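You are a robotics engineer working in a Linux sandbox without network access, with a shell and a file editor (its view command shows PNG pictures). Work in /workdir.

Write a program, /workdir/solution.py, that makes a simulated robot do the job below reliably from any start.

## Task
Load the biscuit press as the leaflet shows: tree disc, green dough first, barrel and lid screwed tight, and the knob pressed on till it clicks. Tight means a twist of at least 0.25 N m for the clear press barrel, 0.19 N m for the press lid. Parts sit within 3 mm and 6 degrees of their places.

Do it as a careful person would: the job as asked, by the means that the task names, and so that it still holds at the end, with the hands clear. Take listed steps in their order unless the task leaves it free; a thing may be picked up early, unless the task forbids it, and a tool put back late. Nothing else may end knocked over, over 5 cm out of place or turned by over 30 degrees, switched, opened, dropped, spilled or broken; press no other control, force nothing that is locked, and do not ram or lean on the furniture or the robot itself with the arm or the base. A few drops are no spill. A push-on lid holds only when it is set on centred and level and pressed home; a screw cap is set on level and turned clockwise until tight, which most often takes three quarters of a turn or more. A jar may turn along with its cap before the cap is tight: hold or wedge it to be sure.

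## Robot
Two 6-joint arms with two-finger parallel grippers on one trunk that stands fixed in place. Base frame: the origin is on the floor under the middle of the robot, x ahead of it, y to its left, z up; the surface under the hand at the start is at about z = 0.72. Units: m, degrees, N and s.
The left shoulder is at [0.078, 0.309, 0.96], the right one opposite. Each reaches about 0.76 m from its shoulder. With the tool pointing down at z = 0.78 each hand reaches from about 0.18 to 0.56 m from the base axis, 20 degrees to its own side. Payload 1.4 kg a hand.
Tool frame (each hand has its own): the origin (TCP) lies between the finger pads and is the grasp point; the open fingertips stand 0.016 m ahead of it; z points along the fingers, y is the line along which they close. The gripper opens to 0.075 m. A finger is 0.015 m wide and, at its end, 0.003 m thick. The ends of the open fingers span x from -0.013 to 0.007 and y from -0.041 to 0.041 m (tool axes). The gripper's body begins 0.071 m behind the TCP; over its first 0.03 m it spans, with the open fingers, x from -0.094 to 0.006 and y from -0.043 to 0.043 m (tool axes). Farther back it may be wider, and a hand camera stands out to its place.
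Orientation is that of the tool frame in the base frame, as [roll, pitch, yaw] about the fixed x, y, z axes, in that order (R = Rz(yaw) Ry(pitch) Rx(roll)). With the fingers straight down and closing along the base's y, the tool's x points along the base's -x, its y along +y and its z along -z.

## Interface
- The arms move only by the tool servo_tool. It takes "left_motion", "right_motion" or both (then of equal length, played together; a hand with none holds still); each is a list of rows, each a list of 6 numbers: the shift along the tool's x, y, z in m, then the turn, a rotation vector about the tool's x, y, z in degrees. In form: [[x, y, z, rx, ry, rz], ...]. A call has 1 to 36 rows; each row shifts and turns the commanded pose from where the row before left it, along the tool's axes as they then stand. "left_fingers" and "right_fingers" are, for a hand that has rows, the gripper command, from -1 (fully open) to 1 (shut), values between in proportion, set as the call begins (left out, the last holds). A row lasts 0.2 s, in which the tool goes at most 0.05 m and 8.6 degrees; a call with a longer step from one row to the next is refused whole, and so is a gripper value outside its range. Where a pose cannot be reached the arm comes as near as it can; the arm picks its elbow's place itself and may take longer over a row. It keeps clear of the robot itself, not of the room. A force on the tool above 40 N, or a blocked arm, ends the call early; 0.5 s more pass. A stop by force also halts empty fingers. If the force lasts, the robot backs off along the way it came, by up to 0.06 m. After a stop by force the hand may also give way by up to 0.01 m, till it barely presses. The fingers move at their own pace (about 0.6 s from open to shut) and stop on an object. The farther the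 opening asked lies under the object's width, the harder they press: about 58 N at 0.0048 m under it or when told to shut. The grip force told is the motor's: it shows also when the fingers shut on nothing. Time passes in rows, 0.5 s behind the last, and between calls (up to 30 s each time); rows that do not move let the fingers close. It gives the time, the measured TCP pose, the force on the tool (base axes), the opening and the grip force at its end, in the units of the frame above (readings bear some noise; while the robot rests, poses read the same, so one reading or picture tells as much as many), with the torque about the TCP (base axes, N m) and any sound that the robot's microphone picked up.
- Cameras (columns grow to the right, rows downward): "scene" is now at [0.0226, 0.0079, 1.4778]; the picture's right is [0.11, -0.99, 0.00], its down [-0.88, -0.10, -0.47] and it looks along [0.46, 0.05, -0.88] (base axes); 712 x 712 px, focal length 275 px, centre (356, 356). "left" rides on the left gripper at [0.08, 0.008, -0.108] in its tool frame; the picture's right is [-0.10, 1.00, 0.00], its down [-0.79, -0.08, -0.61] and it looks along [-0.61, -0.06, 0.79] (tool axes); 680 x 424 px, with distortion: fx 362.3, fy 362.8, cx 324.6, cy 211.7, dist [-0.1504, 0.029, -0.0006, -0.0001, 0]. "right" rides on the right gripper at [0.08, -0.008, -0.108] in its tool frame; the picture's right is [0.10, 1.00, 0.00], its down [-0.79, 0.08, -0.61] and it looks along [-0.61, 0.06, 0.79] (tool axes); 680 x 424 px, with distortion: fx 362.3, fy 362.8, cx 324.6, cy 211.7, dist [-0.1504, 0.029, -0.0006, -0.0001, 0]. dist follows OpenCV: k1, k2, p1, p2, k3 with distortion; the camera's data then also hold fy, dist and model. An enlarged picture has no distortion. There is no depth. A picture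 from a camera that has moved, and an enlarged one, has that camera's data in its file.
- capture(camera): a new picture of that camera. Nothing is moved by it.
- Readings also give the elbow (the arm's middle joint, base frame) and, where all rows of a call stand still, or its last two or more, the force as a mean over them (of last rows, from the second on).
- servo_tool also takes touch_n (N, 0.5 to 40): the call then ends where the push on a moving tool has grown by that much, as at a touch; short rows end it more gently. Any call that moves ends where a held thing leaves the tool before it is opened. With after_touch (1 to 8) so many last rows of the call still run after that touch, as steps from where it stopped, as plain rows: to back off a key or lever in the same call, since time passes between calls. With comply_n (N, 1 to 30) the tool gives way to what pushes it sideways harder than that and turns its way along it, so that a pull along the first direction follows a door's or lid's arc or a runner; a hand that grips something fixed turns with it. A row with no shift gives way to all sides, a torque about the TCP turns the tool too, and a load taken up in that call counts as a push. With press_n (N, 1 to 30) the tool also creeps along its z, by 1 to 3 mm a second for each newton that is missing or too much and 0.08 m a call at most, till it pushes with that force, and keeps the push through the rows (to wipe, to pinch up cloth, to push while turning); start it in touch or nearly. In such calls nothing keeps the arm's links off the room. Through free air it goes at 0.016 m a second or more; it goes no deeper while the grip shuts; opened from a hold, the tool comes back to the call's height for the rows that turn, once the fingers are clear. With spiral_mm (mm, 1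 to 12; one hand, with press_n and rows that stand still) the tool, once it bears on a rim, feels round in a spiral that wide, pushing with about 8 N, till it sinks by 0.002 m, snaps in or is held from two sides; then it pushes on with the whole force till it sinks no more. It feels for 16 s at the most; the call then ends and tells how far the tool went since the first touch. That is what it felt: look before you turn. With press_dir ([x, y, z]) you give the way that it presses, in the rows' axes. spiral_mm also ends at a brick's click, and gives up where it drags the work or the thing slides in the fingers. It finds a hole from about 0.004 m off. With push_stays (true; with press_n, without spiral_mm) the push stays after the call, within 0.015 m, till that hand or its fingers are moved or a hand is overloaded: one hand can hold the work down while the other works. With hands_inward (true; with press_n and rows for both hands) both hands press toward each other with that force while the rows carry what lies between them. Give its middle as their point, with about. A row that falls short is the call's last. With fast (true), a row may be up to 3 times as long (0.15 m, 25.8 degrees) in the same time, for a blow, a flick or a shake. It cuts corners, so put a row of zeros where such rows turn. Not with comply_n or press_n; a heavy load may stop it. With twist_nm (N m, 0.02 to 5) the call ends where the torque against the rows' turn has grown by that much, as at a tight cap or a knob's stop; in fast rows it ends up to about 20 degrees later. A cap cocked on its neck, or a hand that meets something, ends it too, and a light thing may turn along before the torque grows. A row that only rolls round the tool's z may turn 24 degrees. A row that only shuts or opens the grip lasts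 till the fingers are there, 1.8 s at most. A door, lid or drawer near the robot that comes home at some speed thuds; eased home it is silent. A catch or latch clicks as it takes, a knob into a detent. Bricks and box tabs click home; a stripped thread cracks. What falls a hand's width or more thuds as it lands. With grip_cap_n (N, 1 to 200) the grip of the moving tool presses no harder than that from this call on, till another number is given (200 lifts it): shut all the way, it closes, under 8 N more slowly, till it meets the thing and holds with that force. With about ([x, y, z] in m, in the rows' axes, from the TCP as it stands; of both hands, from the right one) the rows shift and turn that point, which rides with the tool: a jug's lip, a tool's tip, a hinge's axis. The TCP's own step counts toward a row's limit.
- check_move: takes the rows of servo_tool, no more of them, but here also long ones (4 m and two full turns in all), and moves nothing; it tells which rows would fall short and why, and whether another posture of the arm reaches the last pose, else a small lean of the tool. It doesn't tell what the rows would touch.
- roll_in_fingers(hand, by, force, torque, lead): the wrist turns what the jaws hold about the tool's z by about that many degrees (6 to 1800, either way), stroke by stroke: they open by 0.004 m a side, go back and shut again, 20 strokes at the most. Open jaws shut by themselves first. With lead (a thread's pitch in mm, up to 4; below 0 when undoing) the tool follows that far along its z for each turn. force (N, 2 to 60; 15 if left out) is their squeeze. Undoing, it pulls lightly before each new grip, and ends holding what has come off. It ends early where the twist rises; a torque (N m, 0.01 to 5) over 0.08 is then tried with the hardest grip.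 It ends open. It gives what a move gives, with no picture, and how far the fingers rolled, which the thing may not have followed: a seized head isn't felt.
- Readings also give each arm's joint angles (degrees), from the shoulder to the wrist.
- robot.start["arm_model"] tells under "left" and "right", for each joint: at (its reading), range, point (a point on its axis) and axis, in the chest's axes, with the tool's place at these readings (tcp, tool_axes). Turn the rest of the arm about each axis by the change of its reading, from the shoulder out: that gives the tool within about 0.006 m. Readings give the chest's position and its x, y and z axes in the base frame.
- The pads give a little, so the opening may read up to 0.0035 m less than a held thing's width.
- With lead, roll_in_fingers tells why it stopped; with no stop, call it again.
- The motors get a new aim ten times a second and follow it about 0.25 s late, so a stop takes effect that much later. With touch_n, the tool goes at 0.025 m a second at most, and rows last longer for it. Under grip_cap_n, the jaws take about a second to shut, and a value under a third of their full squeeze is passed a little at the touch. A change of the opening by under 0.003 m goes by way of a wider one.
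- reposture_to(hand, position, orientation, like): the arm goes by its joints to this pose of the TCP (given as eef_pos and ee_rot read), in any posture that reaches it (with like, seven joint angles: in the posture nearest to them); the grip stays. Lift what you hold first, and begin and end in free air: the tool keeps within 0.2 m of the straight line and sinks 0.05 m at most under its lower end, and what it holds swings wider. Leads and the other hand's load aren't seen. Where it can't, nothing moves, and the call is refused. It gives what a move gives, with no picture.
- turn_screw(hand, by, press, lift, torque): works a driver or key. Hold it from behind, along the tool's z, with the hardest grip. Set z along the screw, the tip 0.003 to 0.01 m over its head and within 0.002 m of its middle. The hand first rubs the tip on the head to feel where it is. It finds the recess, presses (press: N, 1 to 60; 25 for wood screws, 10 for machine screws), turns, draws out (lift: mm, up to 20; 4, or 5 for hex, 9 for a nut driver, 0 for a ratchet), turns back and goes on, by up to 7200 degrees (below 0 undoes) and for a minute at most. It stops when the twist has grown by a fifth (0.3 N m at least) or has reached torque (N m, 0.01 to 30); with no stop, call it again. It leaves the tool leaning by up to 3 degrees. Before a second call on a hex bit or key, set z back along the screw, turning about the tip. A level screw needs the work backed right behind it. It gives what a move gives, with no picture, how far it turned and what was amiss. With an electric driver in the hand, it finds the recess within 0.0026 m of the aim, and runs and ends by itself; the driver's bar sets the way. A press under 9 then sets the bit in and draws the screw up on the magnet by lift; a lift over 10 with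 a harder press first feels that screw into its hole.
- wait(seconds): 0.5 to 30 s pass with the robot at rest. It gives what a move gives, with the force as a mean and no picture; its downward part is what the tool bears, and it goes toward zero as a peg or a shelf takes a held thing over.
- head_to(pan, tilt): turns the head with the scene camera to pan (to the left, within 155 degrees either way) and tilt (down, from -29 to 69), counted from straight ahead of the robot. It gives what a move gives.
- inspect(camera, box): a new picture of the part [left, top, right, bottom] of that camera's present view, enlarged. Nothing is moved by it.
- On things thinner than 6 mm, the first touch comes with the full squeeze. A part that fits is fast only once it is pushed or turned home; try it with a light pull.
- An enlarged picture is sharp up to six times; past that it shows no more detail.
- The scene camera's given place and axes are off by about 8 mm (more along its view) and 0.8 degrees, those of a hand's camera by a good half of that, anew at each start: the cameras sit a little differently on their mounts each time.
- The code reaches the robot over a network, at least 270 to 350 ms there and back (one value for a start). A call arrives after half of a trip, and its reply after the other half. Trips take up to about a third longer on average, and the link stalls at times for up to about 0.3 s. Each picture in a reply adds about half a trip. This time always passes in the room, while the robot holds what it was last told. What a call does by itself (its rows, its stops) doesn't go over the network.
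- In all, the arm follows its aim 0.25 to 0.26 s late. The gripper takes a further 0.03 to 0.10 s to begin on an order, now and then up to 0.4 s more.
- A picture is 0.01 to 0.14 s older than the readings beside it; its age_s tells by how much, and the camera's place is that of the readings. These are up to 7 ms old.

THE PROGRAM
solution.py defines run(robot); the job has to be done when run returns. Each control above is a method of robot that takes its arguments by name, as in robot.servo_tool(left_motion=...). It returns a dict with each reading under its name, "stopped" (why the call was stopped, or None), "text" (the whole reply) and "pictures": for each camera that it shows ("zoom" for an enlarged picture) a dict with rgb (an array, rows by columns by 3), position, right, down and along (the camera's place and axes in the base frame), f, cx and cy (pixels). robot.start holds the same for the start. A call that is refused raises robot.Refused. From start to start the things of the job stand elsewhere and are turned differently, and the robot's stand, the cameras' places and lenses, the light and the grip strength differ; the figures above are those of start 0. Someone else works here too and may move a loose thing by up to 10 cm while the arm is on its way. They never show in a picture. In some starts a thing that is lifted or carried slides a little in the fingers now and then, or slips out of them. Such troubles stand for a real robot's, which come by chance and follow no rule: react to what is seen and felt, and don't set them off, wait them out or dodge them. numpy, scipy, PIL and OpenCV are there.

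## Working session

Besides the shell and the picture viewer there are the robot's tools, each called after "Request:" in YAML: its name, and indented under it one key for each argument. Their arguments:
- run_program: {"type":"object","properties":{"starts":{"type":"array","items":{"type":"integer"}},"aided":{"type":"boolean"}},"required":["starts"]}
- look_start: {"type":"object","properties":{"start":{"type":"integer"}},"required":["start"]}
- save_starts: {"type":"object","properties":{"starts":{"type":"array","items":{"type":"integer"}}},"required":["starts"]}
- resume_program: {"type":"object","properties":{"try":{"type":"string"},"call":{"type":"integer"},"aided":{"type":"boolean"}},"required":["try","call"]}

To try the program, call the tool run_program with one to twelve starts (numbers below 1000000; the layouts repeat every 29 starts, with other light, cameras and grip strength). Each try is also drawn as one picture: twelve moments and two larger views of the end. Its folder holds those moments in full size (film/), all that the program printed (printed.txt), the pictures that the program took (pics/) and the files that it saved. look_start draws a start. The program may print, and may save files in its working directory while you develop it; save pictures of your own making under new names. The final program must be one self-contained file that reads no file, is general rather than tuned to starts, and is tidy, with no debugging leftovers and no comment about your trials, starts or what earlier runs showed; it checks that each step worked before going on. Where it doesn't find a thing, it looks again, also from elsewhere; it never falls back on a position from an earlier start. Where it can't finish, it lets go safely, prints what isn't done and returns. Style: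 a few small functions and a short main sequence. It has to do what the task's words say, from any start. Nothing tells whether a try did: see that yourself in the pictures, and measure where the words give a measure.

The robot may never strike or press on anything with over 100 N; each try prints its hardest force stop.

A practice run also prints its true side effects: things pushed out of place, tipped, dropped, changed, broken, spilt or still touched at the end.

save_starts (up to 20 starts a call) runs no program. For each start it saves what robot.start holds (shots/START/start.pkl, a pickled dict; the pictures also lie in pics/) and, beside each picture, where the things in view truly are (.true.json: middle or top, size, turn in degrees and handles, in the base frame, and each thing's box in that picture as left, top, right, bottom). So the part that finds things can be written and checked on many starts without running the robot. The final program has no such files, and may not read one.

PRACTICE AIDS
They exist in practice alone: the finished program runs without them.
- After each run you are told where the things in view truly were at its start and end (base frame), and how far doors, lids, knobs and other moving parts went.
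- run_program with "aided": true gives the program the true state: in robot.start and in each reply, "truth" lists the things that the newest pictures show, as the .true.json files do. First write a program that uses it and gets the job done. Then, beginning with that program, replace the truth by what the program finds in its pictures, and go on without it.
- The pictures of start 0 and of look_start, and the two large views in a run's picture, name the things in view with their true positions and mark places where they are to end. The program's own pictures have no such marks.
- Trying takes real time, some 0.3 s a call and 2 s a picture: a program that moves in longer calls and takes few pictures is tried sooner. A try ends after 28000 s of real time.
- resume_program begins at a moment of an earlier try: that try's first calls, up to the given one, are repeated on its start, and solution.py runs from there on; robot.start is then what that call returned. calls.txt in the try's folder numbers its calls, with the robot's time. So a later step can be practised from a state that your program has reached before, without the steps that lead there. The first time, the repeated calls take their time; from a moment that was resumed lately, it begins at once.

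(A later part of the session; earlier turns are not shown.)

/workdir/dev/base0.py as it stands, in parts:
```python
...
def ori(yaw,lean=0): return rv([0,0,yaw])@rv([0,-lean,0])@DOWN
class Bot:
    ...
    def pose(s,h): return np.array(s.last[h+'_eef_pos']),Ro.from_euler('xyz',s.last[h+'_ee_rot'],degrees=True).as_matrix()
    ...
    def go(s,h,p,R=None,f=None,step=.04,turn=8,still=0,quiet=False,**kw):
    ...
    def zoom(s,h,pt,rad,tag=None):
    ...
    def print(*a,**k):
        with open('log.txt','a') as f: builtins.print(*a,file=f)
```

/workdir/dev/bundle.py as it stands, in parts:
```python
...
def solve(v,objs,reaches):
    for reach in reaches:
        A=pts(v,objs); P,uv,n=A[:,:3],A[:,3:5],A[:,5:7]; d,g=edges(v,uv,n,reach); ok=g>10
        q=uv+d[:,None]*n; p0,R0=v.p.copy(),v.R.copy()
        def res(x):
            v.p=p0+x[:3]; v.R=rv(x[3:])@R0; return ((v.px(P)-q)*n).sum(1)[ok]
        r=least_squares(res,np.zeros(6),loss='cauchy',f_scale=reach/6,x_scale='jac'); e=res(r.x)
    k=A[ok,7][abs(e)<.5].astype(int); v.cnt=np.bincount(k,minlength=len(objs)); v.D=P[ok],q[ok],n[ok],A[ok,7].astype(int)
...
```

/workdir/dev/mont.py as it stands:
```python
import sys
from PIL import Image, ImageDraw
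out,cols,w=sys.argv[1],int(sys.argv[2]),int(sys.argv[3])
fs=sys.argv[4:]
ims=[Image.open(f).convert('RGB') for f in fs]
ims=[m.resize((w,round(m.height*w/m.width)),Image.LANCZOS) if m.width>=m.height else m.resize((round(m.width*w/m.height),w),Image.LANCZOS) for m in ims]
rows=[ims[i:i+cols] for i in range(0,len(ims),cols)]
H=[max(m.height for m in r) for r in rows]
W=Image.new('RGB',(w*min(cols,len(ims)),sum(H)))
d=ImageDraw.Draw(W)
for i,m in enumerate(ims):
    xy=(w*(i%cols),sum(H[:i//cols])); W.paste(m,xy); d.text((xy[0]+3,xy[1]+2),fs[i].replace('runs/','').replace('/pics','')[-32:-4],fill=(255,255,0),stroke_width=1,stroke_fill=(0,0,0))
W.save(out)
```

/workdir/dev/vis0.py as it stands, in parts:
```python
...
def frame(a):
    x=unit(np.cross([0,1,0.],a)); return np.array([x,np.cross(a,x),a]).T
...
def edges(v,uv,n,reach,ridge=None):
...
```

View /workdir/tmp/a.png

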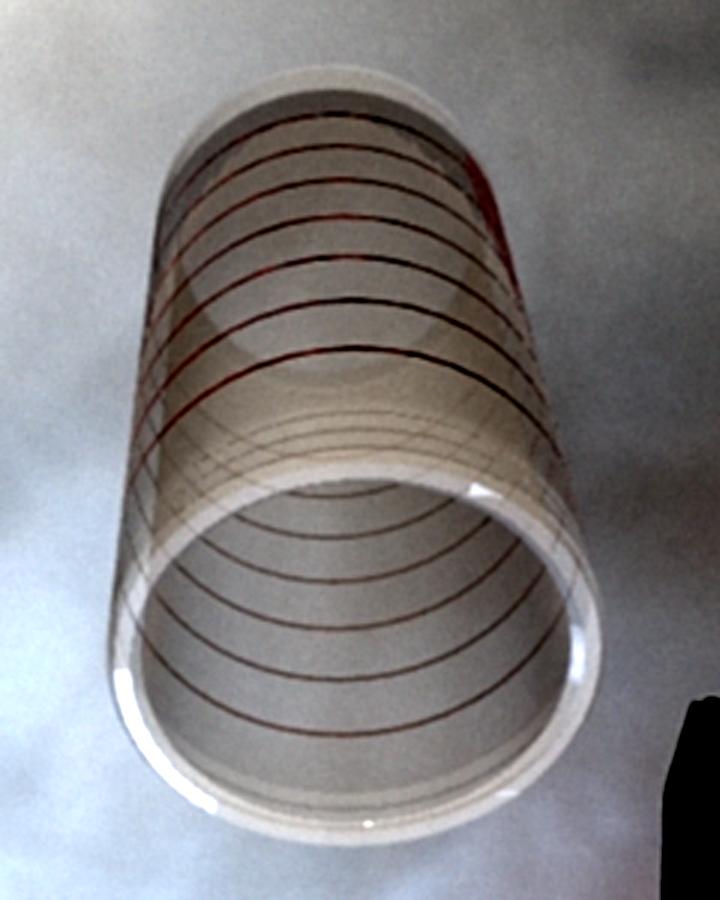

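```bash
mkdir -p /workdir/src; cd /workdir; cat > src/1_geometry.py <<'E'
"""Loads the biscuit press: tree disc, barrel, green dough, cream dough, plunger, lid, knob.

All parts are solids of revolution. They are found by fitting their outlines to enlarged pictures: first
from the head, then from the hand, which sees the part it holds and the place it goes to in one picture.
Lengths are in m and angles in degrees; a pose is a pair (position, rotation matrix) in the base frame.
"""
from collections import namedtuple

import cv2
import numpy as np
from scipy.spatial.transform import Rotation

TABLE = 0.72
UP = np.array([0.0, 0.0, 1.0])
MM = 0.001


class Trouble(Exception):
    """A step did not work."""


# ---------------------------------------------------------------- geometry

def norm(v):
    return np.linalg.norm(v, axis=-1)


def unit(v):
    return v / np.maximum(norm(v), 1e-12)[..., None]


def turn(vector):
    return Rotation.from_rotvec(np.array(vector, float), degrees=True).as_matrix()


def turn_of(R):
    return Rotation.from_matrix(R).as_rotvec(degrees=True)


def angle(a, b):
    return np.degrees(np.arctan2(norm(np.cross(a, b)), a @ b))


def swing(a, b):
    """The smallest rotation that takes direction a to direction b."""
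    return turn(unit(np.cross(a, b) + [1e-12, 0, 0]) * angle(a, b))


def flat(v):
    return v * [1, 1, 0]


def heading(v):
    return np.degrees(np.arctan2(v[1], v[0]))


def facing(yaw, lean=0.0):
    """The tool pointing down with its jaws level, then leaning so that it points toward yaw."""
    return turn([0, 0, yaw]) @ turn([0, 180 - lean, 0])


def between(start, end, step, degrees=8.0):
    """Evenly spaced poses after start, up to end."""
    shift, twist = end[0] - start[0], turn_of(start[1].T @ end[1])
    n = int(np.ceil(max(norm(shift) / step, norm(twist) / degrees, 1)))
    return [(start[0] + shift * k / n, start[1] @ turn(twist * k / n)) for k in range(1, n + 1)]


def grid(spans, steps):
    axes = [np.arange(-int(span / step), int(span / step) + 1) * step for span, step in zip(spans, steps)]
    return np.stack(np.meshgrid(*axes), -1).reshape(-1, len(axes))


E
cat > src/2_shapes.py <<'E'
# ---------------------------------------------------------------- the parts

OUTLINE, CREASE, RING = range(3)
RED, GREEN, CREAM = (0, 16, 0.42, 1), (120, 45, 0.22, 1), (41, 13, 0.2, 0.68)   # hue, its spread, saturation
YELLOW, PINK = (46, 14, 0.55, 1), (338, 22, 0.2, 0.62)


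class Shape:
    """A solid of revolution: its half section as (radius, height) in mm, its sharp corners and printed rings."""

    def __init__(self, name, colour, section, creases=(), rings=()):
        self.name, self.colour, self.creases = name, colour, creases
        self.section, self.rings = np.array(section) * MM, np.array(rings) * MM
        self.radius, self.height = self.section.max(0)

    def hit(self, eye, points):
        """For each point, the least t at which eye + t (point - eye) meets the surface."""
        (r0, z0), (r1, z1) = self.section.T, np.roll(self.section, -1, 0).T
        d = (points - eye)[..., None]
        across, toward, off = d[:, 0] ** 2 + d[:, 1] ** 2, d[:, 0] * eye[0] + d[:, 1] * eye[1], eye[:2] @ eye[:2]
        with np.errstate(all="ignore"):
            t = (z0 - eye[2]) / d[:, 2]
            r = np.sqrt(across * t * t + 2 * toward * t + off)
            first = np.where((z0 == z1) & ((r - r0) * (r - r1) <= 0) & (t > 0), t, np.inf)
            slope = (r1 - r0) / (z1 - z0)
            r_eye, r_step = r0 + slope * (eye[2] - z0), slope * d[:, 2]
            a, b, c = across - r_step ** 2, toward - r_eye * r_step, off - r_eye ** 2
            for sign in (-1, 1):
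                t = (sign * np.sqrt(b * b - a * c) - b) / a
                z = eye[2] + t * d[:, 2]
                first = np.where(((z - z0) * (z - z1) <= 0) & (t > 0) & (r0 + r1 > 0), np.minimum(first, t), first)
        return first.min(1)

    def lines(self, eye, spacing):
        """Rows of (radius, height, bearing, radial and upward run, corner number): all that may be a contour."""
        near, rows = np.arctan2(eye[1], eye[0]), []
        for i, (r, z) in enumerate([*self.section, *[(self.radius + 0.1 * MM, z) for z in self.rings]]):
            n = int(2 * np.pi * r / spacing)
            rows += [(r, z, near + 2 * np.pi * (k + 0.5) / n, 0, 0, i) for k in range(n)]
        for (r, z), (dr, dz) in zip(self.section, np.roll(self.section, -1, 0) - self.section):
            graze = (r + dr / dz * (eye[2] - z)) / norm(eye[:2]) if dz and r + dr / 2 else 1
            n = round(np.hypot(dr, dz) / spacing) if abs(graze) < 1 else 0
            rows += [(r + dr * (k + 0.5) / n, z + dz * (k + 0.5) / n, near + side * np.arccos(graze), dr, dz, -1)
                     for side in (-1, 1) for k in range(n)]
        return np.array(rows)

    def contour(self, eye, spacing):
        """The contour seen from eye, in the part's frame: points, outward normals and kinds."""
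        r, z, bearing, dr, dz, corner = self.lines(eye, spacing).T
        c, s = np.cos(bearing), np.sin(bearing)
        points = np.c_[r * c, r * s, z]
        along = np.where((corner >= 0)[:, None], np.c_[-s, c, dz], np.c_[dr * c, dr * s, dz])
        normals, distance = unit(np.cross(along, points - eye)), norm(points - eye)
        ahead, behind = self.hit(eye, points + normals * 3e-5), self.hit(eye, points - normals * 3e-5)
        normals[behind > ahead] *= -1
        front, back = (np.minimum(ahead, behind) - 1) * distance, (np.maximum(ahead, behind) - 1) * distance
        crease = np.isin(corner, self.creases) & (back > -0.2 * MM)
        kinds = np.where(corner >= len(self.section), RING, np.where(np.isinf(back), OUTLINE, CREASE))
        keep = (kinds == RING) | (abs(front) < 2 * MM) & (crease | (back > 4 * MM))
        return points[keep], normals[keep], kinds[keep]


DISC_SECTION = [(0, 0), (23.5, 0), (23.5, 2.5), (0, 2.5)]
ROLL_SECTION = [(0, 0), (17.5, 0), (18.5, 1), (18.5, 32), (17.9, 33.4), (16.5, 34), (0, 34)]
FOOT = Shape("press foot", RED, [(33, 0), (36, 0), (36, 3), (28.5, 12), (28.5, 26), (25.5, 26), (24.5, 25),
                                 (24.5, 14), (19, 14), (19, 8), (26, 8)], creases=(4, 5))
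DISC, STAR, HEART = (Shape(name + " disc", colour, DISC_SECTION)
                     for name, colour in (("tree", GREEN), ("star", YELLOW), ("heart", PINK)))
BARREL = Shape("press barrel", None, [(21, 0), (24, 0), (24, 98), (21, 98)], creases=(2, 3), rings=range(16, 77, 10))
GREEN_ROLL, CREAM_ROLL = Shape("green dough roll", GREEN, ROLL_SECTION), Shape("cream dough roll", CREAM, ROLL_SECTION)
PLUNGER = Shape("press plunger", None, [(0, 0), (20, 0), (20, 10), (19, 11), (6, 11), (6, 80), (4, 80), (4, 92.8),
                                        (2, 94), (0, 94)], creases=(2,))
LID = Shape("press lid", RED, [(25, 0), (27.75, 0), (27.75, 14.4), (25.6, 16.7), (6.4, 16.7), (6.4, 11.3),
                               (25, 11.3)], creases=(4,))
KNOB = Shape("plunger knob", RED, [(0, 0), (13, 0), (14.3, 11), (19, 13.5), (19, 21), (13.7, 25.2), (0, 25.5)],
             creases=(4,))


class Body(namedtuple("Body", "shape base axis match", defaults=(UP, 0.0))):
    """A part at a place: the middle of its underside, its axis, and the share of its contour that was seen."""

    def at(self, height):
        return self.base + self.axis * height

    @property
    def middle(self):
        return self.at(self.shape.height / 2)

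    def carried(self, pose):
        return self._replace(base=pose[0] + pose[1] @ self.base, axis=pose[1] @ self.axis)

    def seen_from(self, pose):
        return self._replace(base=(self.base - pose[0]) @ pose[1], axis=self.axis @ pose[1])

    def contour(self, eye, spacing):
        R = swing(UP, self.axis)
        points, normals, kinds = self.shape.contour((eye - self.base) @ R, spacing)
        return points @ R.T + self.base, normals @ R.T, kinds

    def hides(self, eye, points):
        R = swing(UP, self.axis)
        return (self.shape is not BARREL) & (self.shape.hit((eye - self.base) @ R, (points - self.base) @ R) < 0.997)


E
cat > src/3_vision.py <<'E'
# ---------------------------------------------------------------- seeing

class View:
    """An enlarged picture and the pose of its camera. `masked` tells which points the fingers cover."""

    def __init__(self, picture, pose, tint, masked=None):
        self.rgb = picture["rgb"].astype(np.float32) / np.float32(tint)
        self.f, self.centre = picture["f"], np.array([picture["cx"], picture["cy"]]) - 0.5
        self.eye, self.R = pose
        self.size = np.array(self.rgb.shape[1::-1])
        self.masked = masked or (lambda points: np.zeros(len(points), bool))
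        self.maps = {}

    def pixels(self, points):
        v = (points - self.eye) @ self.R
        return v[..., :2] / np.maximum(v[..., 2:], MM) * self.f + self.centre

    def pitch(self, point):
        """The length that one pixel covers at a point."""
        return max((point - self.eye) @ self.R[:, 2], 0.05) / self.f

    def shows(self, points, others=()):
        uv = self.pixels(points)
        seen = ((uv > 4) & (uv < self.size - 5)).all(-1) & ~self.masked(points)
        for other in others:
            seen &= ~other.hides(self.eye, points)
        return seen

    def coloured(self, colour):
        if colour not in self.maps:
            hue, spread, least, most = colour
            h, s, v = cv2.split(cv2.cvtColor(cv2.GaussianBlur(self.rgb, (0, 0), 0.8), cv2.COLOR_RGB2HSV))
            self.maps[colour] = np.float32((abs((h - hue + 180) % 360 - 180) < spread) & (s > least) & (s <= most) & (v > 25))
        return self.maps[colour]

    def grain(self, colour, blur):
        """Per pixel, the direction of edges and lines as (cos, sin) of the doubled angle, fading where there are none."""
        if (colour, blur) not in self.maps:
            image = self.coloured(colour) if colour else np.log(self.rgb[..., 1] + 30)
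            image = cv2.GaussianBlur(image, (0, 0), 0.7)
            gx, gy = cv2.Sobel(image, -1, 1, 0), cv2.Sobel(image, -1, 0, 1)
            tensor = cv2.GaussianBlur(np.dstack([gx * gx - gy * gy, 2 * gx * gy, gx * gx + gy * gy]), (0, 0), 0.7)
            floor = 2.0 if colour else 3 * np.median(tensor[..., 2]) + 1e-3
            self.maps[colour, blur] = cv2.GaussianBlur(tensor[..., :2] / (tensor[..., 2:] + floor), (0, 0), blur)
        return self.maps[colour, blur]


def sample(image, uv):
    return cv2.remap(image, uv.astype(np.float32), None, cv2.INTER_LINEAR)


def agreement(view, contour, shifts, colour, blur):
    """How well a contour runs along the picture's edges after each of the shifts, from -1 to 1."""
    points, normals, kinds = contour
    n = unit(view.pixels(points + normals * 1e-4) - view.pixels(points))
    doubled, scores = np.c_[n[:, 0] ** 2 - n[:, 1] ** 2, 2 * n[:, 0] * n[:, 1]], []
    for some in np.array_split(shifts, len(shifts) // 2000 + 1):
        uv = view.pixels(points + some[:, None])
        score = np.einsum("ijk,jk->i", sample(view.grain(colour, blur), uv), doubled) / len(points)
        scores.append(score * sample(view.coloured(colour), uv - n * (2 + 2 * blur)).mean(1) if colour else score)
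    return np.concatenate(scores)


def search(view, guess, shifts, step, others=()):
    """The guess, moved by the best of the shifts."""
    points, normals, kinds = guess.contour(view.eye, 4 * MM if guess.shape is BARREL else 2 * MM)
    keep = view.shows(points, others) & ((kinds == OUTLINE) | (guess.shape.colour is None))
    if keep.sum() < 15:
        return guess._replace(match=0.0)
    blur = max(0.5, round(step / view.pitch(guess.middle)) / 2)
    scores = agreement(view, (points[keep], normals[keep], kinds[keep]), shifts, guess.shape.colour, blur)
    return guess._replace(base=guess.base + shifts[scores.argmax()], match=scores.max())


def edge_offsets(view, uv, n, rings, reach):
    """Along each normal: how many pixels off the clearest edge (or dark line) lies, and how clear it is."""
    steps = np.arange(-np.ceil(reach) - 3, np.ceil(reach) + 3.1, 0.5)
    across = uv[:, None] + steps[:, None] * n[:, None]
    strip = np.mean([sample(view.rgb, across + k * n[:, None, ::-1] * [1, -1]) for k in (-1.5, -0.5, 0.5, 1.5)], 0)
    grey = strip[..., 1] + strip[..., 2]
    line = np.minimum(grey[:, :-10], grey[:, 10:]) / 2 + (grey[:, :-10] + grey[:, 10:]) / 4 - grey[:, 5:-5]
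    clear = np.where(rings[:, None], line, norm(strip[:, 7:-3] - strip[:, 3:-7]))
    before, peak, after, steps = clear[:, :-2], clear[:, 1:-1], clear[:, 2:], steps[6:-6]
    peaks = np.maximum(peak, 0) * ((peak >= before) & (peak >= after))
    best = np.arange(len(uv)), np.argmax(np.sqrt(peaks) * np.exp(-0.5 * (steps / reach) ** 2), 1)
    fine = (before - after)[best] / np.minimum((before + after - 2 * peak)[best], -1e-6)
    return steps[best[1]] + 0.25 * np.clip(fine, -1, 1), peaks[best]


def snap(view, contour, pivot, reach, play, tilted):
    """The small shift and turn about pivot that lay a contour on the picture's edges, and the share that fits.

    play gives how far the result may stray (m, degrees); tilted is the turn already used up."""
    points, normals, kinds = contour
    uv = view.pixels(points)
    n = (view.pixels(points + normals * 1e-4) - uv) / 1e-4
    offsets, clear = edge_offsets(view, uv, unit(n), kinds == RING, reach)
    J = np.c_[normals, np.radians(np.cross(points - pivot, normals))] * norm(n)[:, None]
    prior, x = np.repeat(2 / np.array(play), 3) ** 2, np.zeros(6)
    for scale in np.geomspace(reach, max(reach / 5, 0.4), 8):
        w = clear ** 2 / (clear ** 2 + 50) / (1 + ((offsets - J @ x) / scale) ** 2) ** 2
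        x = np.linalg.solve((J.T * w) @ J + np.diag(prior), (J.T * w) @ offsets - prior * np.r_[0, 0, 0, tilted])
    return x[:3], x[3:], np.mean((abs(offsets - J @ x) < np.maximum(0.7, 0.2 * MM * norm(n))) & (clear > 4))


def fit(view, guess, slack=2 * MM, play=(0.02, 10), others=()):
    """The body near the guess whose contour lies on the picture's edges."""
    body, pitch = guess, view.pitch(guess.middle)
    for reach in np.geomspace(max(slack / pitch, 3), 2, 6):
        contour = body.contour(view.eye, max(3 * pitch, MM))
        keep = view.shows(contour[0], others)
        if keep.sum() < 15:
            return guess._replace(match=0.0)
        tilted = turn_of(swing(guess.axis, body.axis))
        shift, twist, match = snap(view, [c[keep] for c in contour], body.middle, reach, play, tilted)
        axis = turn(twist) @ body.axis
        body = Body(body.shape, body.middle + shift - axis * body.shape.height / 2, axis, match)
    return body


def locate(view, guess, spread, depth, play=(0.02, 10), others=()):
    """Finds a part up to `spread` beside the guess and up to `depth` before or behind it."""
    step = max(spread / 20, 0.6 * MM)
    shifts = grid([spread, spread, depth], [step, step, 4 * MM]) @ swing(UP, guess.middle - view.eye).T
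    found = [fit(view, search(view, guess, shifts, step, others), 1.5 * MM + step, play, others)]
    if guess.shape is BARREL:   # its rings also fit one ring higher or lower
        found += [fit(view, found[0]._replace(base=found[0].at(k * 10 * MM)), MM, play, others) for k in (-1, 1)]
    return max(found, key=lambda body: body.match)


E
cat > dev/e6.py <<'E'
def run(robot):
    b=Bot(robot)
    b.go('left',[.30,.50,.98],ori(40)); b.go('right',[.30,-.50,.98],ori(-40))
    r=robot.head_to(pan=0,tilt=60); print(r['pictures'].keys(), r['head pan, tilt'])
    r=robot.capture(camera='scene'); robot.start['pictures']['scene']=r['pictures']['scene']
    pickle.dump((r['truth']),open('truth.pkl','wb'))
    for i,(x,y) in enumerate([(.45,.27),(.45,-.27)]): b.zoom('scene',[x,y,.75],.31,f'half_{i}')
    for i,(x,y) in enumerate([(x,y) for x in (.31,.61) for y in (.34,0,-.34)]): b.zoom('scene',[x,y,.75],.215,f'tile_{i}')
E
cat dev/base0.py dev/e6.py > solution.py
```

```text
(no output)
```

Request:
run_program:
  starts: [0,1,4,6,7,9,12,13,14,15,16,17]
  aided: true

```text
start 0: the program ran to its end; ended at 13 s after 12 calls; force stops 0; side effects: none; picture: runs/008_start0/film.png
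truly, at the start (base frame, m): biscuit press foot middle [0.324, -0.14, 0.733], turned 167.0 degrees; tree disc middle [0.372, 0.242, 0.741], turned -126.0 degrees; green dough roll middle [0.544, 0.133, 0.742], turned -103.0 degrees; cream dough roll middle [0.529, 0.413, 0.737], turned -5.0 degrees; press plunger middle [0.479, -0.059, 0.767], turned 107.0 degrees; clear press barrel middle [0.653, 0.164, 0.769], turned -2.0 degrees; press lid middle [0.633, -0.205, 0.728], turned -23.0 degrees; plunger knob middle [0.693, 0.071, 0.733], turned 35.0 degrees; heart disc middle [0.419, 0.307, 0.741], turned -126.0 degrees; disc holder middle [0.372, 0.242, 0.73], turned -36.0 degrees; star disc middle [0.325, 0.177, 0.741], turned -126.0 degrees; dough board middle [0.556, 0.231, 0.724], turned 3.0 degrees
truly, at the end (base frame, m): biscuit press foot middle [0.324, -0.14, 0.733], turned 167.0 degrees; tree disc middle [0.372, 0.242, 0.741], turned -126.0 degrees; green dough roll middle [0.544, 0.133, 0.742], turned -103.0 degrees; cream dough roll middle [0.529, 0.413, 0.737], turned -5.0 degrees; press plunger middle [0.479, -0.059, 0.767], turned 107.0 degrees; clear press barrel middle [0.653, 0.164, 0.769], turned -2.0 degrees; press lid middle [0.633, -0.205, 0.728], turned -23.0 degrees; plunger knob middle [0.693, 0.071, 0.733], turned 35.0 degrees; heart disc middle [0.419, 0.307, 0.741], turned -126.0 degrees; disc holder middle [0.372, 0.242, 0.73], turned -36.0 degrees; star disc middle [0.325, 0.177, 0.741], turned -126.0 degrees; dough board middle [0.556, 0.231, 0.724], turned 3.0 degrees

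start 1: the program ran to its end; ended at 14 s after 12 calls; force stops 0; side effects: none; picture: runs/008_start1/film.png
truly, at the start (base frame, m): biscuit press foot middle [0.413, 0.009, 0.733], turned -49.0 degrees; tree disc middle [0.365, 0.343, 0.741], turned -101.0 degrees; green dough roll middle [0.68, 0.175, 0.737], turned -79.0 degrees; press plunger middle [0.506, 0.097, 0.767], turned 123.0 degrees; clear press barrel middle [0.536, -0.056, 0.769], turned -134.0 degrees; press lid middle [0.47, 0.177, 0.728], turned 81.0 degrees; plunger knob middle [0.274, -0.21, 0.733], turned 170.0 degrees; star disc middle [0.349, 0.265, 0.741], turned -101.0 degrees; disc holder middle [0.365, 0.343, 0.73], turned -11.0 degrees; heart disc middle [0.381, 0.422, 0.741], turned -101.0 degrees; dough board middle [0.56, 0.31, 0.724], turned 0.0 degrees
truly, at the end (base frame, m): biscuit press foot middle [0.413, 0.009, 0.733], turned -49.0 degrees; tree disc middle [0.365, 0.343, 0.741], turned -101.0 degrees; green dough roll middle [0.68, 0.175, 0.737], turned -79.0 degrees; cream dough roll middle [0.695, 0.377, 0.737], turned 17.0 degrees; press plunger middle [0.506, 0.097, 0.767], turned 123.0 degrees; clear press barrel middle [0.536, -0.056, 0.769], turned -134.0 degrees; press lid middle [0.47, 0.177, 0.728], turned 81.0 degrees; plunger knob middle [0.274, -0.21, 0.733], turned 170.0 degrees; heart disc middle [0.381, 0.422, 0.741], turned -101.0 degrees; disc holder middle [0.365, 0.343, 0.73], turned -11.0 degrees; star disc middle [0.349, 0.265, 0.741], turned -101.0 degrees; dough board middle [0.56, 0.31, 0.724], turned 0.0 degrees; icing pen pack middle [0.45, -0.84, 0.75], turned -95.0 degrees; sprinkle tin middle [0.36, -0.88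, 0.753], turned -90.0 degrees

start 4: the program ran to its end; ended at 12 s after 12 calls; force stops 0; side effects: none; picture: runs/008_start4/film.png
truly, at the start (base frame, m): biscuit press foot middle [0.48, -0.143, 0.733], turned -148.0 degrees; tree disc middle [0.66, 0.073, 0.741], turned -135.0 degrees; green dough roll middle [0.594, -0.075, 0.737], turned 109.0 degrees; cream dough roll middle [0.519, 0.049, 0.737], turned 55.0 degrees; press plunger middle [0.499, -0.264, 0.767], turned 116.0 degrees; clear press barrel middle [0.405, -0.027, 0.769], turned -84.0 degrees; press lid middle [0.463, -0.432, 0.728], turned 17.0 degrees; plunger knob middle [0.308, -0.101, 0.733], turned -43.0 degrees
truly, at the end (base frame, m): biscuit press foot middle [0.48, -0.143, 0.733], turned -148.0 degrees; tree disc middle [0.66, 0.073, 0.741], turned -135.0 degrees; green dough roll middle [0.594, -0.075, 0.737], turned 109.0 degrees; cream dough roll middle [0.519, 0.049, 0.737], turned 55.0 degrees; press plunger middle [0.499, -0.264, 0.767], turned 116.0 degrees; clear press barrel middle [0.405, -0.027, 0.769], turned -84.0 degrees; press lid middle [0.463, -0.432, 0.728], turned 17.0 degrees; plunger knob middle [0.308, -0.101, 0.733], turned -43.0 degrees

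start 6: the program ran to its end; ended at 13 s after 12 calls; force stops 0; side effects: none; picture: runs/008_start6/film.png
truly, at the start (base frame, m): biscuit press foot middle [0.45, -0.323, 0.733], turned -86.0 degrees; tree disc middle [0.345, 0.102, 0.741], turned -74.0 degrees; green dough roll middle [0.645, 0.095, 0.737], turned -12.0 degrees; cream dough roll middle [0.55, 0.121, 0.745], turned 132.0 degrees; press plunger middle [0.652, -0.06, 0.767], turned 3.0 degrees; clear press barrel middle [0.413, -0.13, 0.769], turned -160.0 degrees; press lid middle [0.518, -0.136, 0.728], turned 87.0 degrees; plunger knob middle [0.584, -0.286, 0.733], turned 10.0 degrees; heart disc middle [0.323, 0.179, 0.741], turned -74.0 degrees; star disc middle [0.367, 0.025, 0.741], turned -74.0 degrees; dough board middle [0.517, 0.141, 0.724], turned -7.0 degrees; disc holder middle [0.345, 0.102, 0.73], turned 16.0 degrees
truly, at the end (base frame, m): biscuit press foot middle [0.45, -0.323, 0.733], turned -86.0 degrees; tree disc middle [0.345, 0.102, 0.741], turned -74.0 degrees; green dough roll middle [0.645, 0.095, 0.737], turned -12.0 degrees; cream dough roll middle [0.55, 0.121, 0.745], turned 132.0 degrees; press plunger middle [0.652, -0.06, 0.767], turned 3.0 degrees; clear press barrel middle [0.413, -0.13, 0.769], turned -160.0 degrees; press lid middle [0.518, -0.136, 0.728], turned 87.0 degrees; plunger knob middle [0.584, -0.286, 0.733], turned 10.0 degrees; heart disc middle [0.323, 0.179, 0.741], turned -74.0 degrees

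start 7: the program ran to its end; ended at 13 s after 12 calls; force stops 0; side effects: none; picture: runs/008_start7/film.png
truly, at the start (base frame, m): biscuit press foot middle [0.508, -0.095, 0.733], turned -117.0 degrees; tree disc middle [0.388, 0.111, 0.741], turned -110.0 degrees; green dough roll middle [0.5, -0.206, 0.737], turned 25.0 degrees; cream dough roll middle [0.613, -0.107, 0.737], turned 169.0 degrees; press plunger middle [0.5, -0.295, 0.767], turned 157.0 degrees; clear press barrel middle [0.62, -0.47, 0.769], turned -100.0 degrees; press lid middle [0.384, -0.059, 0.728], turned -173.0 degrees; plunger knob middle [0.392, -0.437, 0.733], turned -161.0 degrees; heart disc middle [0.415, 0.186, 0.741], turned -110.0 degrees; disc holder middle [0.388, 0.111, 0.73], turned -20.0 degrees; star disc middle [0.361, 0.035, 0.741], turned -110.0 degrees
truly, at the end (base frame, m): biscuit press foot middle [0.508, -0.095, 0.733], turned -117.0 degrees; tree disc middle [0.388, 0.111, 0.741], turned -110.0 degrees; green dough roll middle [0.5, -0.206, 0.737], turned 25.0 degrees; cream dough roll middle [0.613, -0.107, 0.737], turned 169.0 degrees; press plunger middle [0.5, -0.295, 0.767], turned 157.0 degrees; clear press barrel middle [0.62, -0.47, 0.769], turned -100.0 degrees; press lid middle [0.384, -0.059, 0.728], turned -173.0 degrees; plunger knob middle [0.392, -0.437, 0.733], turned -161.0 degrees; heart disc middle [0.415, 0.186, 0.741], turned -110.0 degrees

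start 9: the program ran to its end; ended at 14 s after 12 calls; force stops 0; side effects: none; picture: runs/008_start9/film.png
truly, at the start (base frame, m): biscuit press foot middle [0.534, -0.188, 0.733], turned 39.0 degrees; tree disc middle [0.458, 0.356, 0.741], turned -116.0 degrees; green dough roll middle [0.563, 0.013, 0.737], turned -44.0 degrees; cream dough roll middle [0.67, 0.127, 0.737], turned -10.0 degrees; press plunger middle [0.474, -0.012, 0.767], turned -88.0 degrees; clear press barrel middle [0.586, 0.144, 0.769], turned -141.0 degrees; press lid middle [0.468, 0.154, 0.728], turned 82.0 degrees; plunger knob middle [0.492, 0.079, 0.733], turned 152.0 degrees; star disc middle [0.423, 0.284, 0.741], turned -116.0 degrees; disc holder middle [0.458, 0.356, 0.73], turned -26.0 degrees; heart disc middle [0.493, 0.428, 0.741], turned -116.0 degrees; dough board middle [0.61, 0.31, 0.724], turned 0.0 degrees
truly, at the end (base frame, m): biscuit press foot middle [0.534, -0.188, 0.733], turned 39.0 degrees; tree disc middle [0.458, 0.356, 0.741], turned -116.0 degrees; green dough roll middle [0.563, 0.013, 0.737], turned -44.0 degrees; cream dough roll middle [0.67, 0.127, 0.737], turned -10.0 degrees; press plunger middle [0.474, -0.012, 0.767], turned -88.0 degrees; clear press barrel middle [0.586, 0.144, 0.769], turned -141.0 degrees; press lid middle [0.468, 0.154, 0.728], turned 82.0 degrees; plunger knob middle [0.492, 0.079, 0.733], turned 152.0 degrees; heart disc middle [0.493, 0.428, 0.741], turned -116.0 degrees; disc holder middle [0.458, 0.356, 0.73], turned -26.0 degrees; star disc middle [0.423, 0.284, 0.741], turned -116.0 degrees; dough board middle [0.61, 0.31, 0.724], turned 0.0 degrees

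start 12: the program ran to its end; ended at 13 s after 12 calls; force stops 0; side effects: none; picture: runs/008_start12/film.png
truly, at the start (base frame, m): biscuit press foot middle [0.519, -0.124, 0.733], turned -9.0 degrees; tree disc middle [0.417, 0.333, 0.741], turned -84.0 degrees; green dough roll middle [0.617, 0.285, 0.745], turned -98.0 degrees; cream dough roll middle [0.218, 0.162, 0.737], turned -164.0 degrees; press plunger middle [0.317, 0.193, 0.767], turned 40.0 degrees; clear press barrel middle [0.467, -0.246, 0.769], turned 32.0 degrees; press lid middle [0.523, 0.035, 0.728], turned 111.0 degrees; plunger knob middle [0.369, 0.104, 0.733], turned 15.0 degrees; star disc middle [0.425, 0.253, 0.741], turned -84.0 degrees; disc holder middle [0.417, 0.333, 0.73], turned 6.0 degrees; heart disc middle [0.409, 0.412, 0.741], turned -84.0 degrees; dough board middle [0.602, 0.285, 0.724], turned -21.0 degrees
truly, at the end (base frame, m): biscuit press foot middle [0.519, -0.124, 0.733], turned -9.0 degrees; tree disc middle [0.417, 0.333, 0.741], turned -84.0 degrees; green dough roll middle [0.617, 0.285, 0.745], turned -98.0 degrees; cream dough roll middle [0.218, 0.162, 0.737], turned -164.0 degrees; press plunger middle [0.317, 0.193, 0.767], turned 40.0 degrees; clear press barrel middle [0.467, -0.246, 0.769], turned 32.0 degrees; press lid middle [0.523, 0.035, 0.728], turned 111.0 degrees; plunger knob middle [0.369, 0.104, 0.733], turned 15.0 degrees; heart disc middle [0.409, 0.412, 0.741], turned -84.0 degrees; disc holder middle [0.417, 0.333, 0.73], turned 6.0 degrees; star disc middle [0.425, 0.253, 0.741], turned -84.0 degrees; icing pen pack middle [0.4, -0.84, 0.75], turned -95.0 degrees; dough board middle [0.602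, 0.285, 0.724], turned -21.0 degrees; sprinkle tin middle [0.31, -0.88, 0.753], turned -90.0 degrees

start 13: the program ran to its end; ended at 13 s after 12 calls; force stops 0; side effects: none; picture: runs/008_start13/film.png
truly, at the start (base frame, m): biscuit press foot middle [0.408, -0.017, 0.733], turned -158.0 degrees; tree disc middle [0.335, 0.218, 0.741], turned -64.0 degrees; green dough roll middle [0.593, 0.203, 0.742], turned 1.0 degrees; cream dough roll middle [0.54, -0.038, 0.737], turned -111.0 degrees; press plunger middle [0.527, -0.168, 0.767], turned -73.0 degrees; clear press barrel middle [0.642, -0.268, 0.769], turned 179.0 degrees; press lid middle [0.238, -0.016, 0.728], turned -43.0 degrees; plunger knob middle [0.426, -0.108, 0.733], turned -98.0 degrees; star disc middle [0.369, 0.146, 0.741], turned -64.0 degrees; disc holder middle [0.335, 0.218, 0.73], turned 26.0 degrees; heart disc middle [0.3, 0.29, 0.741], turned -64.0 degrees; dough board middle [0.552, 0.163, 0.724], turned 29.0 degrees; leaflet middle [0.756, 0.016, 0.853], turned -93.0 degrees
truly, at the end (base frame, m): biscuit press foot middle [0.408, -0.017, 0.733], turned -158.0 degrees; tree disc middle [0.335, 0.218, 0.741], turned -64.0 degrees; green dough roll middle [0.593, 0.203, 0.742], turned 1.0 degrees; cream dough roll middle [0.54, -0.038, 0.737], turned -111.0 degrees; press plunger middle [0.527, -0.168, 0.767], turned -73.0 degrees; clear press barrel middle [0.642, -0.268, 0.769], turned 179.0 degrees; press lid middle [0.238, -0.016, 0.728], turned -43.0 degrees; plunger knob middle [0.426, -0.108, 0.733], turned -98.0 degrees; heart disc middle [0.3, 0.29, 0.741], turned -64.0 degrees; disc holder middle [0.335, 0.218, 0.73], turned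 26.0 degrees; star disc middle [0.369, 0.146, 0.741], turned -64.0 degrees

start 14: the program ran to its end; ended at 14 s after 12 calls; force stops 0; side effects: none; picture: runs/008_start14/film.png
truly, at the start (base frame, m): biscuit press foot middle [0.541, 0.042, 0.733], turned 163.0 degrees; tree disc middle [0.4, 0.22, 0.741], turned -58.0 degrees; green dough roll middle [0.712, 0.281, 0.737], turned 55.0 degrees; cream dough roll middle [0.645, -0.044, 0.737], turned 102.0 degrees; press plunger middle [0.535, -0.381, 0.767], turned 96.0 degrees; clear press barrel middle [0.652, -0.173, 0.769], turned 163.0 degrees; press lid middle [0.406, -0.178, 0.728], turned 29.0 degrees; plunger knob middle [0.557, -0.173, 0.733], turned 152.0 degrees; star disc middle [0.443, 0.152, 0.741], turned -58.0 degrees; disc holder middle [0.4, 0.22, 0.73], turned 32.0 degrees; heart disc middle [0.358, 0.288, 0.741], turned -58.0 degrees; dough board middle [0.61, 0.21, 0.724], turned 0.0 degrees
truly, at the end (base frame, m): biscuit press foot middle [0.541, 0.042, 0.733], turned 163.0 degrees; tree disc middle [0.4, 0.22, 0.741], turned -58.0 degrees; green dough roll middle [0.712, 0.281, 0.737], turned 55.0 degrees; cream dough roll middle [0.645, -0.044, 0.737], turned 102.0 degrees; press plunger middle [0.535, -0.381, 0.767], turned 96.0 degrees; clear press barrel middle [0.652, -0.173, 0.769], turned 163.0 degrees; press lid middle [0.406, -0.178, 0.728], turned 29.0 degrees; plunger knob middle [0.557, -0.173, 0.733], turned 152.0 degrees; heart disc middle [0.358, 0.288, 0.741], turned -58.0 degrees; disc holder middle [0.4, 0.22, 0.73], turned 32.0 degrees; star disc middle [0.443, 0.152, 0.741], turned -58.0 degrees

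start 15: the program ran to its end; ended at 14 s after 12 calls; force stops 0; side effects: none; picture: runs/008_start15/film.png
truly, at the start (base frame, m): biscuit press foot middle [0.48, 0.144, 0.733], turned -148.0 degrees; tree disc middle [0.278, 0.161, 0.741], turned -61.0 degrees; green dough roll middle [0.412, 0.215, 0.737], turned -75.0 degrees; cream dough roll middle [0.213, 0.34, 0.737], turned 154.0 degrees; press plunger middle [0.607, -0.042, 0.767], turned -93.0 degrees; clear press barrel middle [0.426, 0.071, 0.769], turned 51.0 degrees; press lid middle [0.53, 0.265, 0.728], turned -113.0 degrees; plunger knob middle [0.598, 0.184, 0.733], turned -36.0 degrees; star disc middle [0.317, 0.091, 0.741], turned -61.0 degrees; heart disc middle [0.24, 0.231, 0.741], turned -61.0 degrees; disc holder middle [0.278, 0.161, 0.73], turned 29.0 degrees; dough board middle [0.354, 0.368, 0.724], turned 45.0 degrees; leaflet middle [0.623, 0.506, 0.853], turned -47.0 degrees
truly, at the end (base frame, m): biscuit press foot middle [0.48, 0.144, 0.733], turned -148.0 degrees; tree disc middle [0.278, 0.161, 0.741], turned -61.0 degrees; green dough roll middle [0.412, 0.215, 0.737], turned -75.0 degrees; cream dough roll middle [0.213, 0.34, 0.737], turned 154.0 degrees; press plunger middle [0.607, -0.042, 0.767], turned -93.0 degrees; clear press barrel middle [0.426, 0.071, 0.769], turned 51.0 degrees; press lid middle [0.53, 0.265, 0.728], turned -113.0 degrees; plunger knob middle [0.598, 0.184, 0.733], turned -36.0 degrees; dough board middle [0.354, 0.368, 0.724], turned 45.0 degrees; leaflet middle [0.623, 0.506, 0.853], turned -47.0 degrees; heart disc middle [0.24, 0.231, 0.741], turned -61.0 degrees; disc holder middle [0.278, 0.161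, 0.73], turned 29.0 degrees

start 16: the program ran to its end; ended at 16 s after 12 calls; force stops 0; side effects: none; picture: runs/008_start16/film.png
truly, at the start (base frame, m): biscuit press foot middle [0.403, 0.056, 0.733], turned -32.0 degrees; tree disc middle [0.42, 0.419, 0.741], turned -92.0 degrees; green dough roll middle [0.52, 0.229, 0.737], turned 67.0 degrees; cream dough roll middle [0.212, 0.32, 0.737], turned -97.0 degrees; press plunger middle [0.504, -0.046, 0.767], turned 88.0 degrees; clear press barrel middle [0.336, 0.208, 0.769], turned -102.0 degrees; press lid middle [0.583, 0.131, 0.728], turned 134.0 degrees; plunger knob middle [0.439, 0.149, 0.733], turned -179.0 degrees; star disc middle [0.417, 0.339, 0.741], turned -92.0 degrees; disc holder middle [0.42, 0.419, 0.73], turned -2.0 degrees; dough board middle [0.51, 0.41, 0.724], turned 0.0 degrees; heart disc middle [0.423, 0.499, 0.741], turned -92.0 degrees
truly, at the end (base frame, m): biscuit press foot middle [0.403, 0.056, 0.733], turned -32.0 degrees; tree disc middle [0.42, 0.419, 0.741], turned -92.0 degrees; green dough roll middle [0.52, 0.229, 0.737], turned 67.0 degrees; cream dough roll middle [0.212, 0.32, 0.737], turned -97.0 degrees; press plunger middle [0.504, -0.046, 0.767], turned 88.0 degrees; clear press barrel middle [0.336, 0.208, 0.769], turned -102.0 degrees; press lid middle [0.583, 0.131, 0.728], turned 134.0 degrees; plunger knob middle [0.439, 0.149, 0.733], turned -179.0 degrees; heart disc middle [0.423, 0.499, 0.741], turned -92.0 degrees; disc holder middle [0.42, 0.419, 0.73], turned -2.0 degrees; star disc middle [0.417, 0.339, 0.741], turned -92.0 degrees; dough board middle [0.51, 0.41, 0.724], turned 0.0 degrees; icing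 pen pack middle [0.4, -0.74, 0.75], turned -95.0 degrees; sprinkle tin middle [0.31, -0.78, 0.753], turned -90.0 degrees; ginger star pack middle [0.495, -0.745, 0.753], turned -86.0 degrees; red pizza box inner wall middle [0.41, -0.856, 0.741], turned to -0.0 degrees (shut 90.0, open 0.0)
truly, parts that move: red pizza box inner wall turns from 90 (shut) to 0 (open) degrees: -0 at the start, -0 to -0 on the way, -0 at the end

start 17: the program ran to its end; ended at 14 s after 12 calls; force stops 0; side effects: none; picture: runs/008_start17/film.png
truly, at the start (base frame, m): biscuit press foot middle [0.339, -0.074, 0.733], turned 114.0 degrees; tree disc middle [0.362, 0.112, 0.741], turned -88.0 degrees; green dough roll middle [0.591, 0.33, 0.737], turned -99.0 degrees; cream dough roll middle [0.544, 0.235, 0.745], turned 83.0 degrees; press plunger middle [0.609, -0.127, 0.767], turned -174.0 degrees; clear press barrel middle [0.53, -0.107, 0.769], turned 108.0 degrees; press lid middle [0.486, -0.25, 0.728], turned -139.0 degrees; plunger knob middle [0.469, 0.024, 0.733], turned 121.0 degrees; heart disc middle [0.359, 0.192, 0.741], turned -88.0 degrees; disc holder middle [0.362, 0.112, 0.73], turned 2.0 degrees; star disc middle [0.366, 0.032, 0.741], turned -88.0 degrees; dough board middle [0.534, 0.191, 0.724], turned 24.0 degrees
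truly, at the end (base frame, m): biscuit press foot middle [0.339, -0.074, 0.733], turned 114.0 degrees; tree disc middle [0.362, 0.112, 0.741], turned -88.0 degrees; green dough roll middle [0.591, 0.33, 0.737], turned -99.0 degrees; cream dough roll middle [0.544, 0.235, 0.745], turned 83.0 degrees; press plunger middle [0.609, -0.127, 0.767], turned -174.0 degrees; clear press barrel middle [0.53, -0.107, 0.769], turned 108.0 degrees; press lid middle [0.486, -0.25, 0.728], turned -139.0 degrees; plunger knob middle [0.469, 0.024, 0.733], turned 121.0 degrees; heart disc middle [0.359, 0.192, 0.741], turned -88.0 degrees
```

```bash
cd /workdir; head -5 runs/008_start1/log.txt;  python3 dev/mont.py tmp/a.png 4 500 runs/008_start{1,17,14,15,4,7}/half_?.png
```

```text
#2 t2.3 l p[0.2998 0.4979 0.9806] e[-0.2 -2.1  0.6] r[ 0.3 -0.1  0. ] F[-2.0, -1.5, 0.0] T[0.04, -0.02, 0.04] w0.075 g0.0 
#3 t5.6 r p[ 0.2984 -0.5     0.98  ] e[-1.6  0.   0. ] r[-0.6  0.  -0.2] F[-2.4, 2.5, -0.6] T[-0.06, 0.0, -0.02] w0.075 g0.1 
dict_keys([]) [0.0, 60.0]
zoom half_0 [149, 245, 370, 465] 3.22 times; it has an f, cx and cy of its own (712, 712, 3) 967.0 666.9 359.2
zoom half_1 [341, 245, 562, 465] 3.22 times; it has an f, cx and cy of its own (712, 712, 3) 967.0 48.3 359.2
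```

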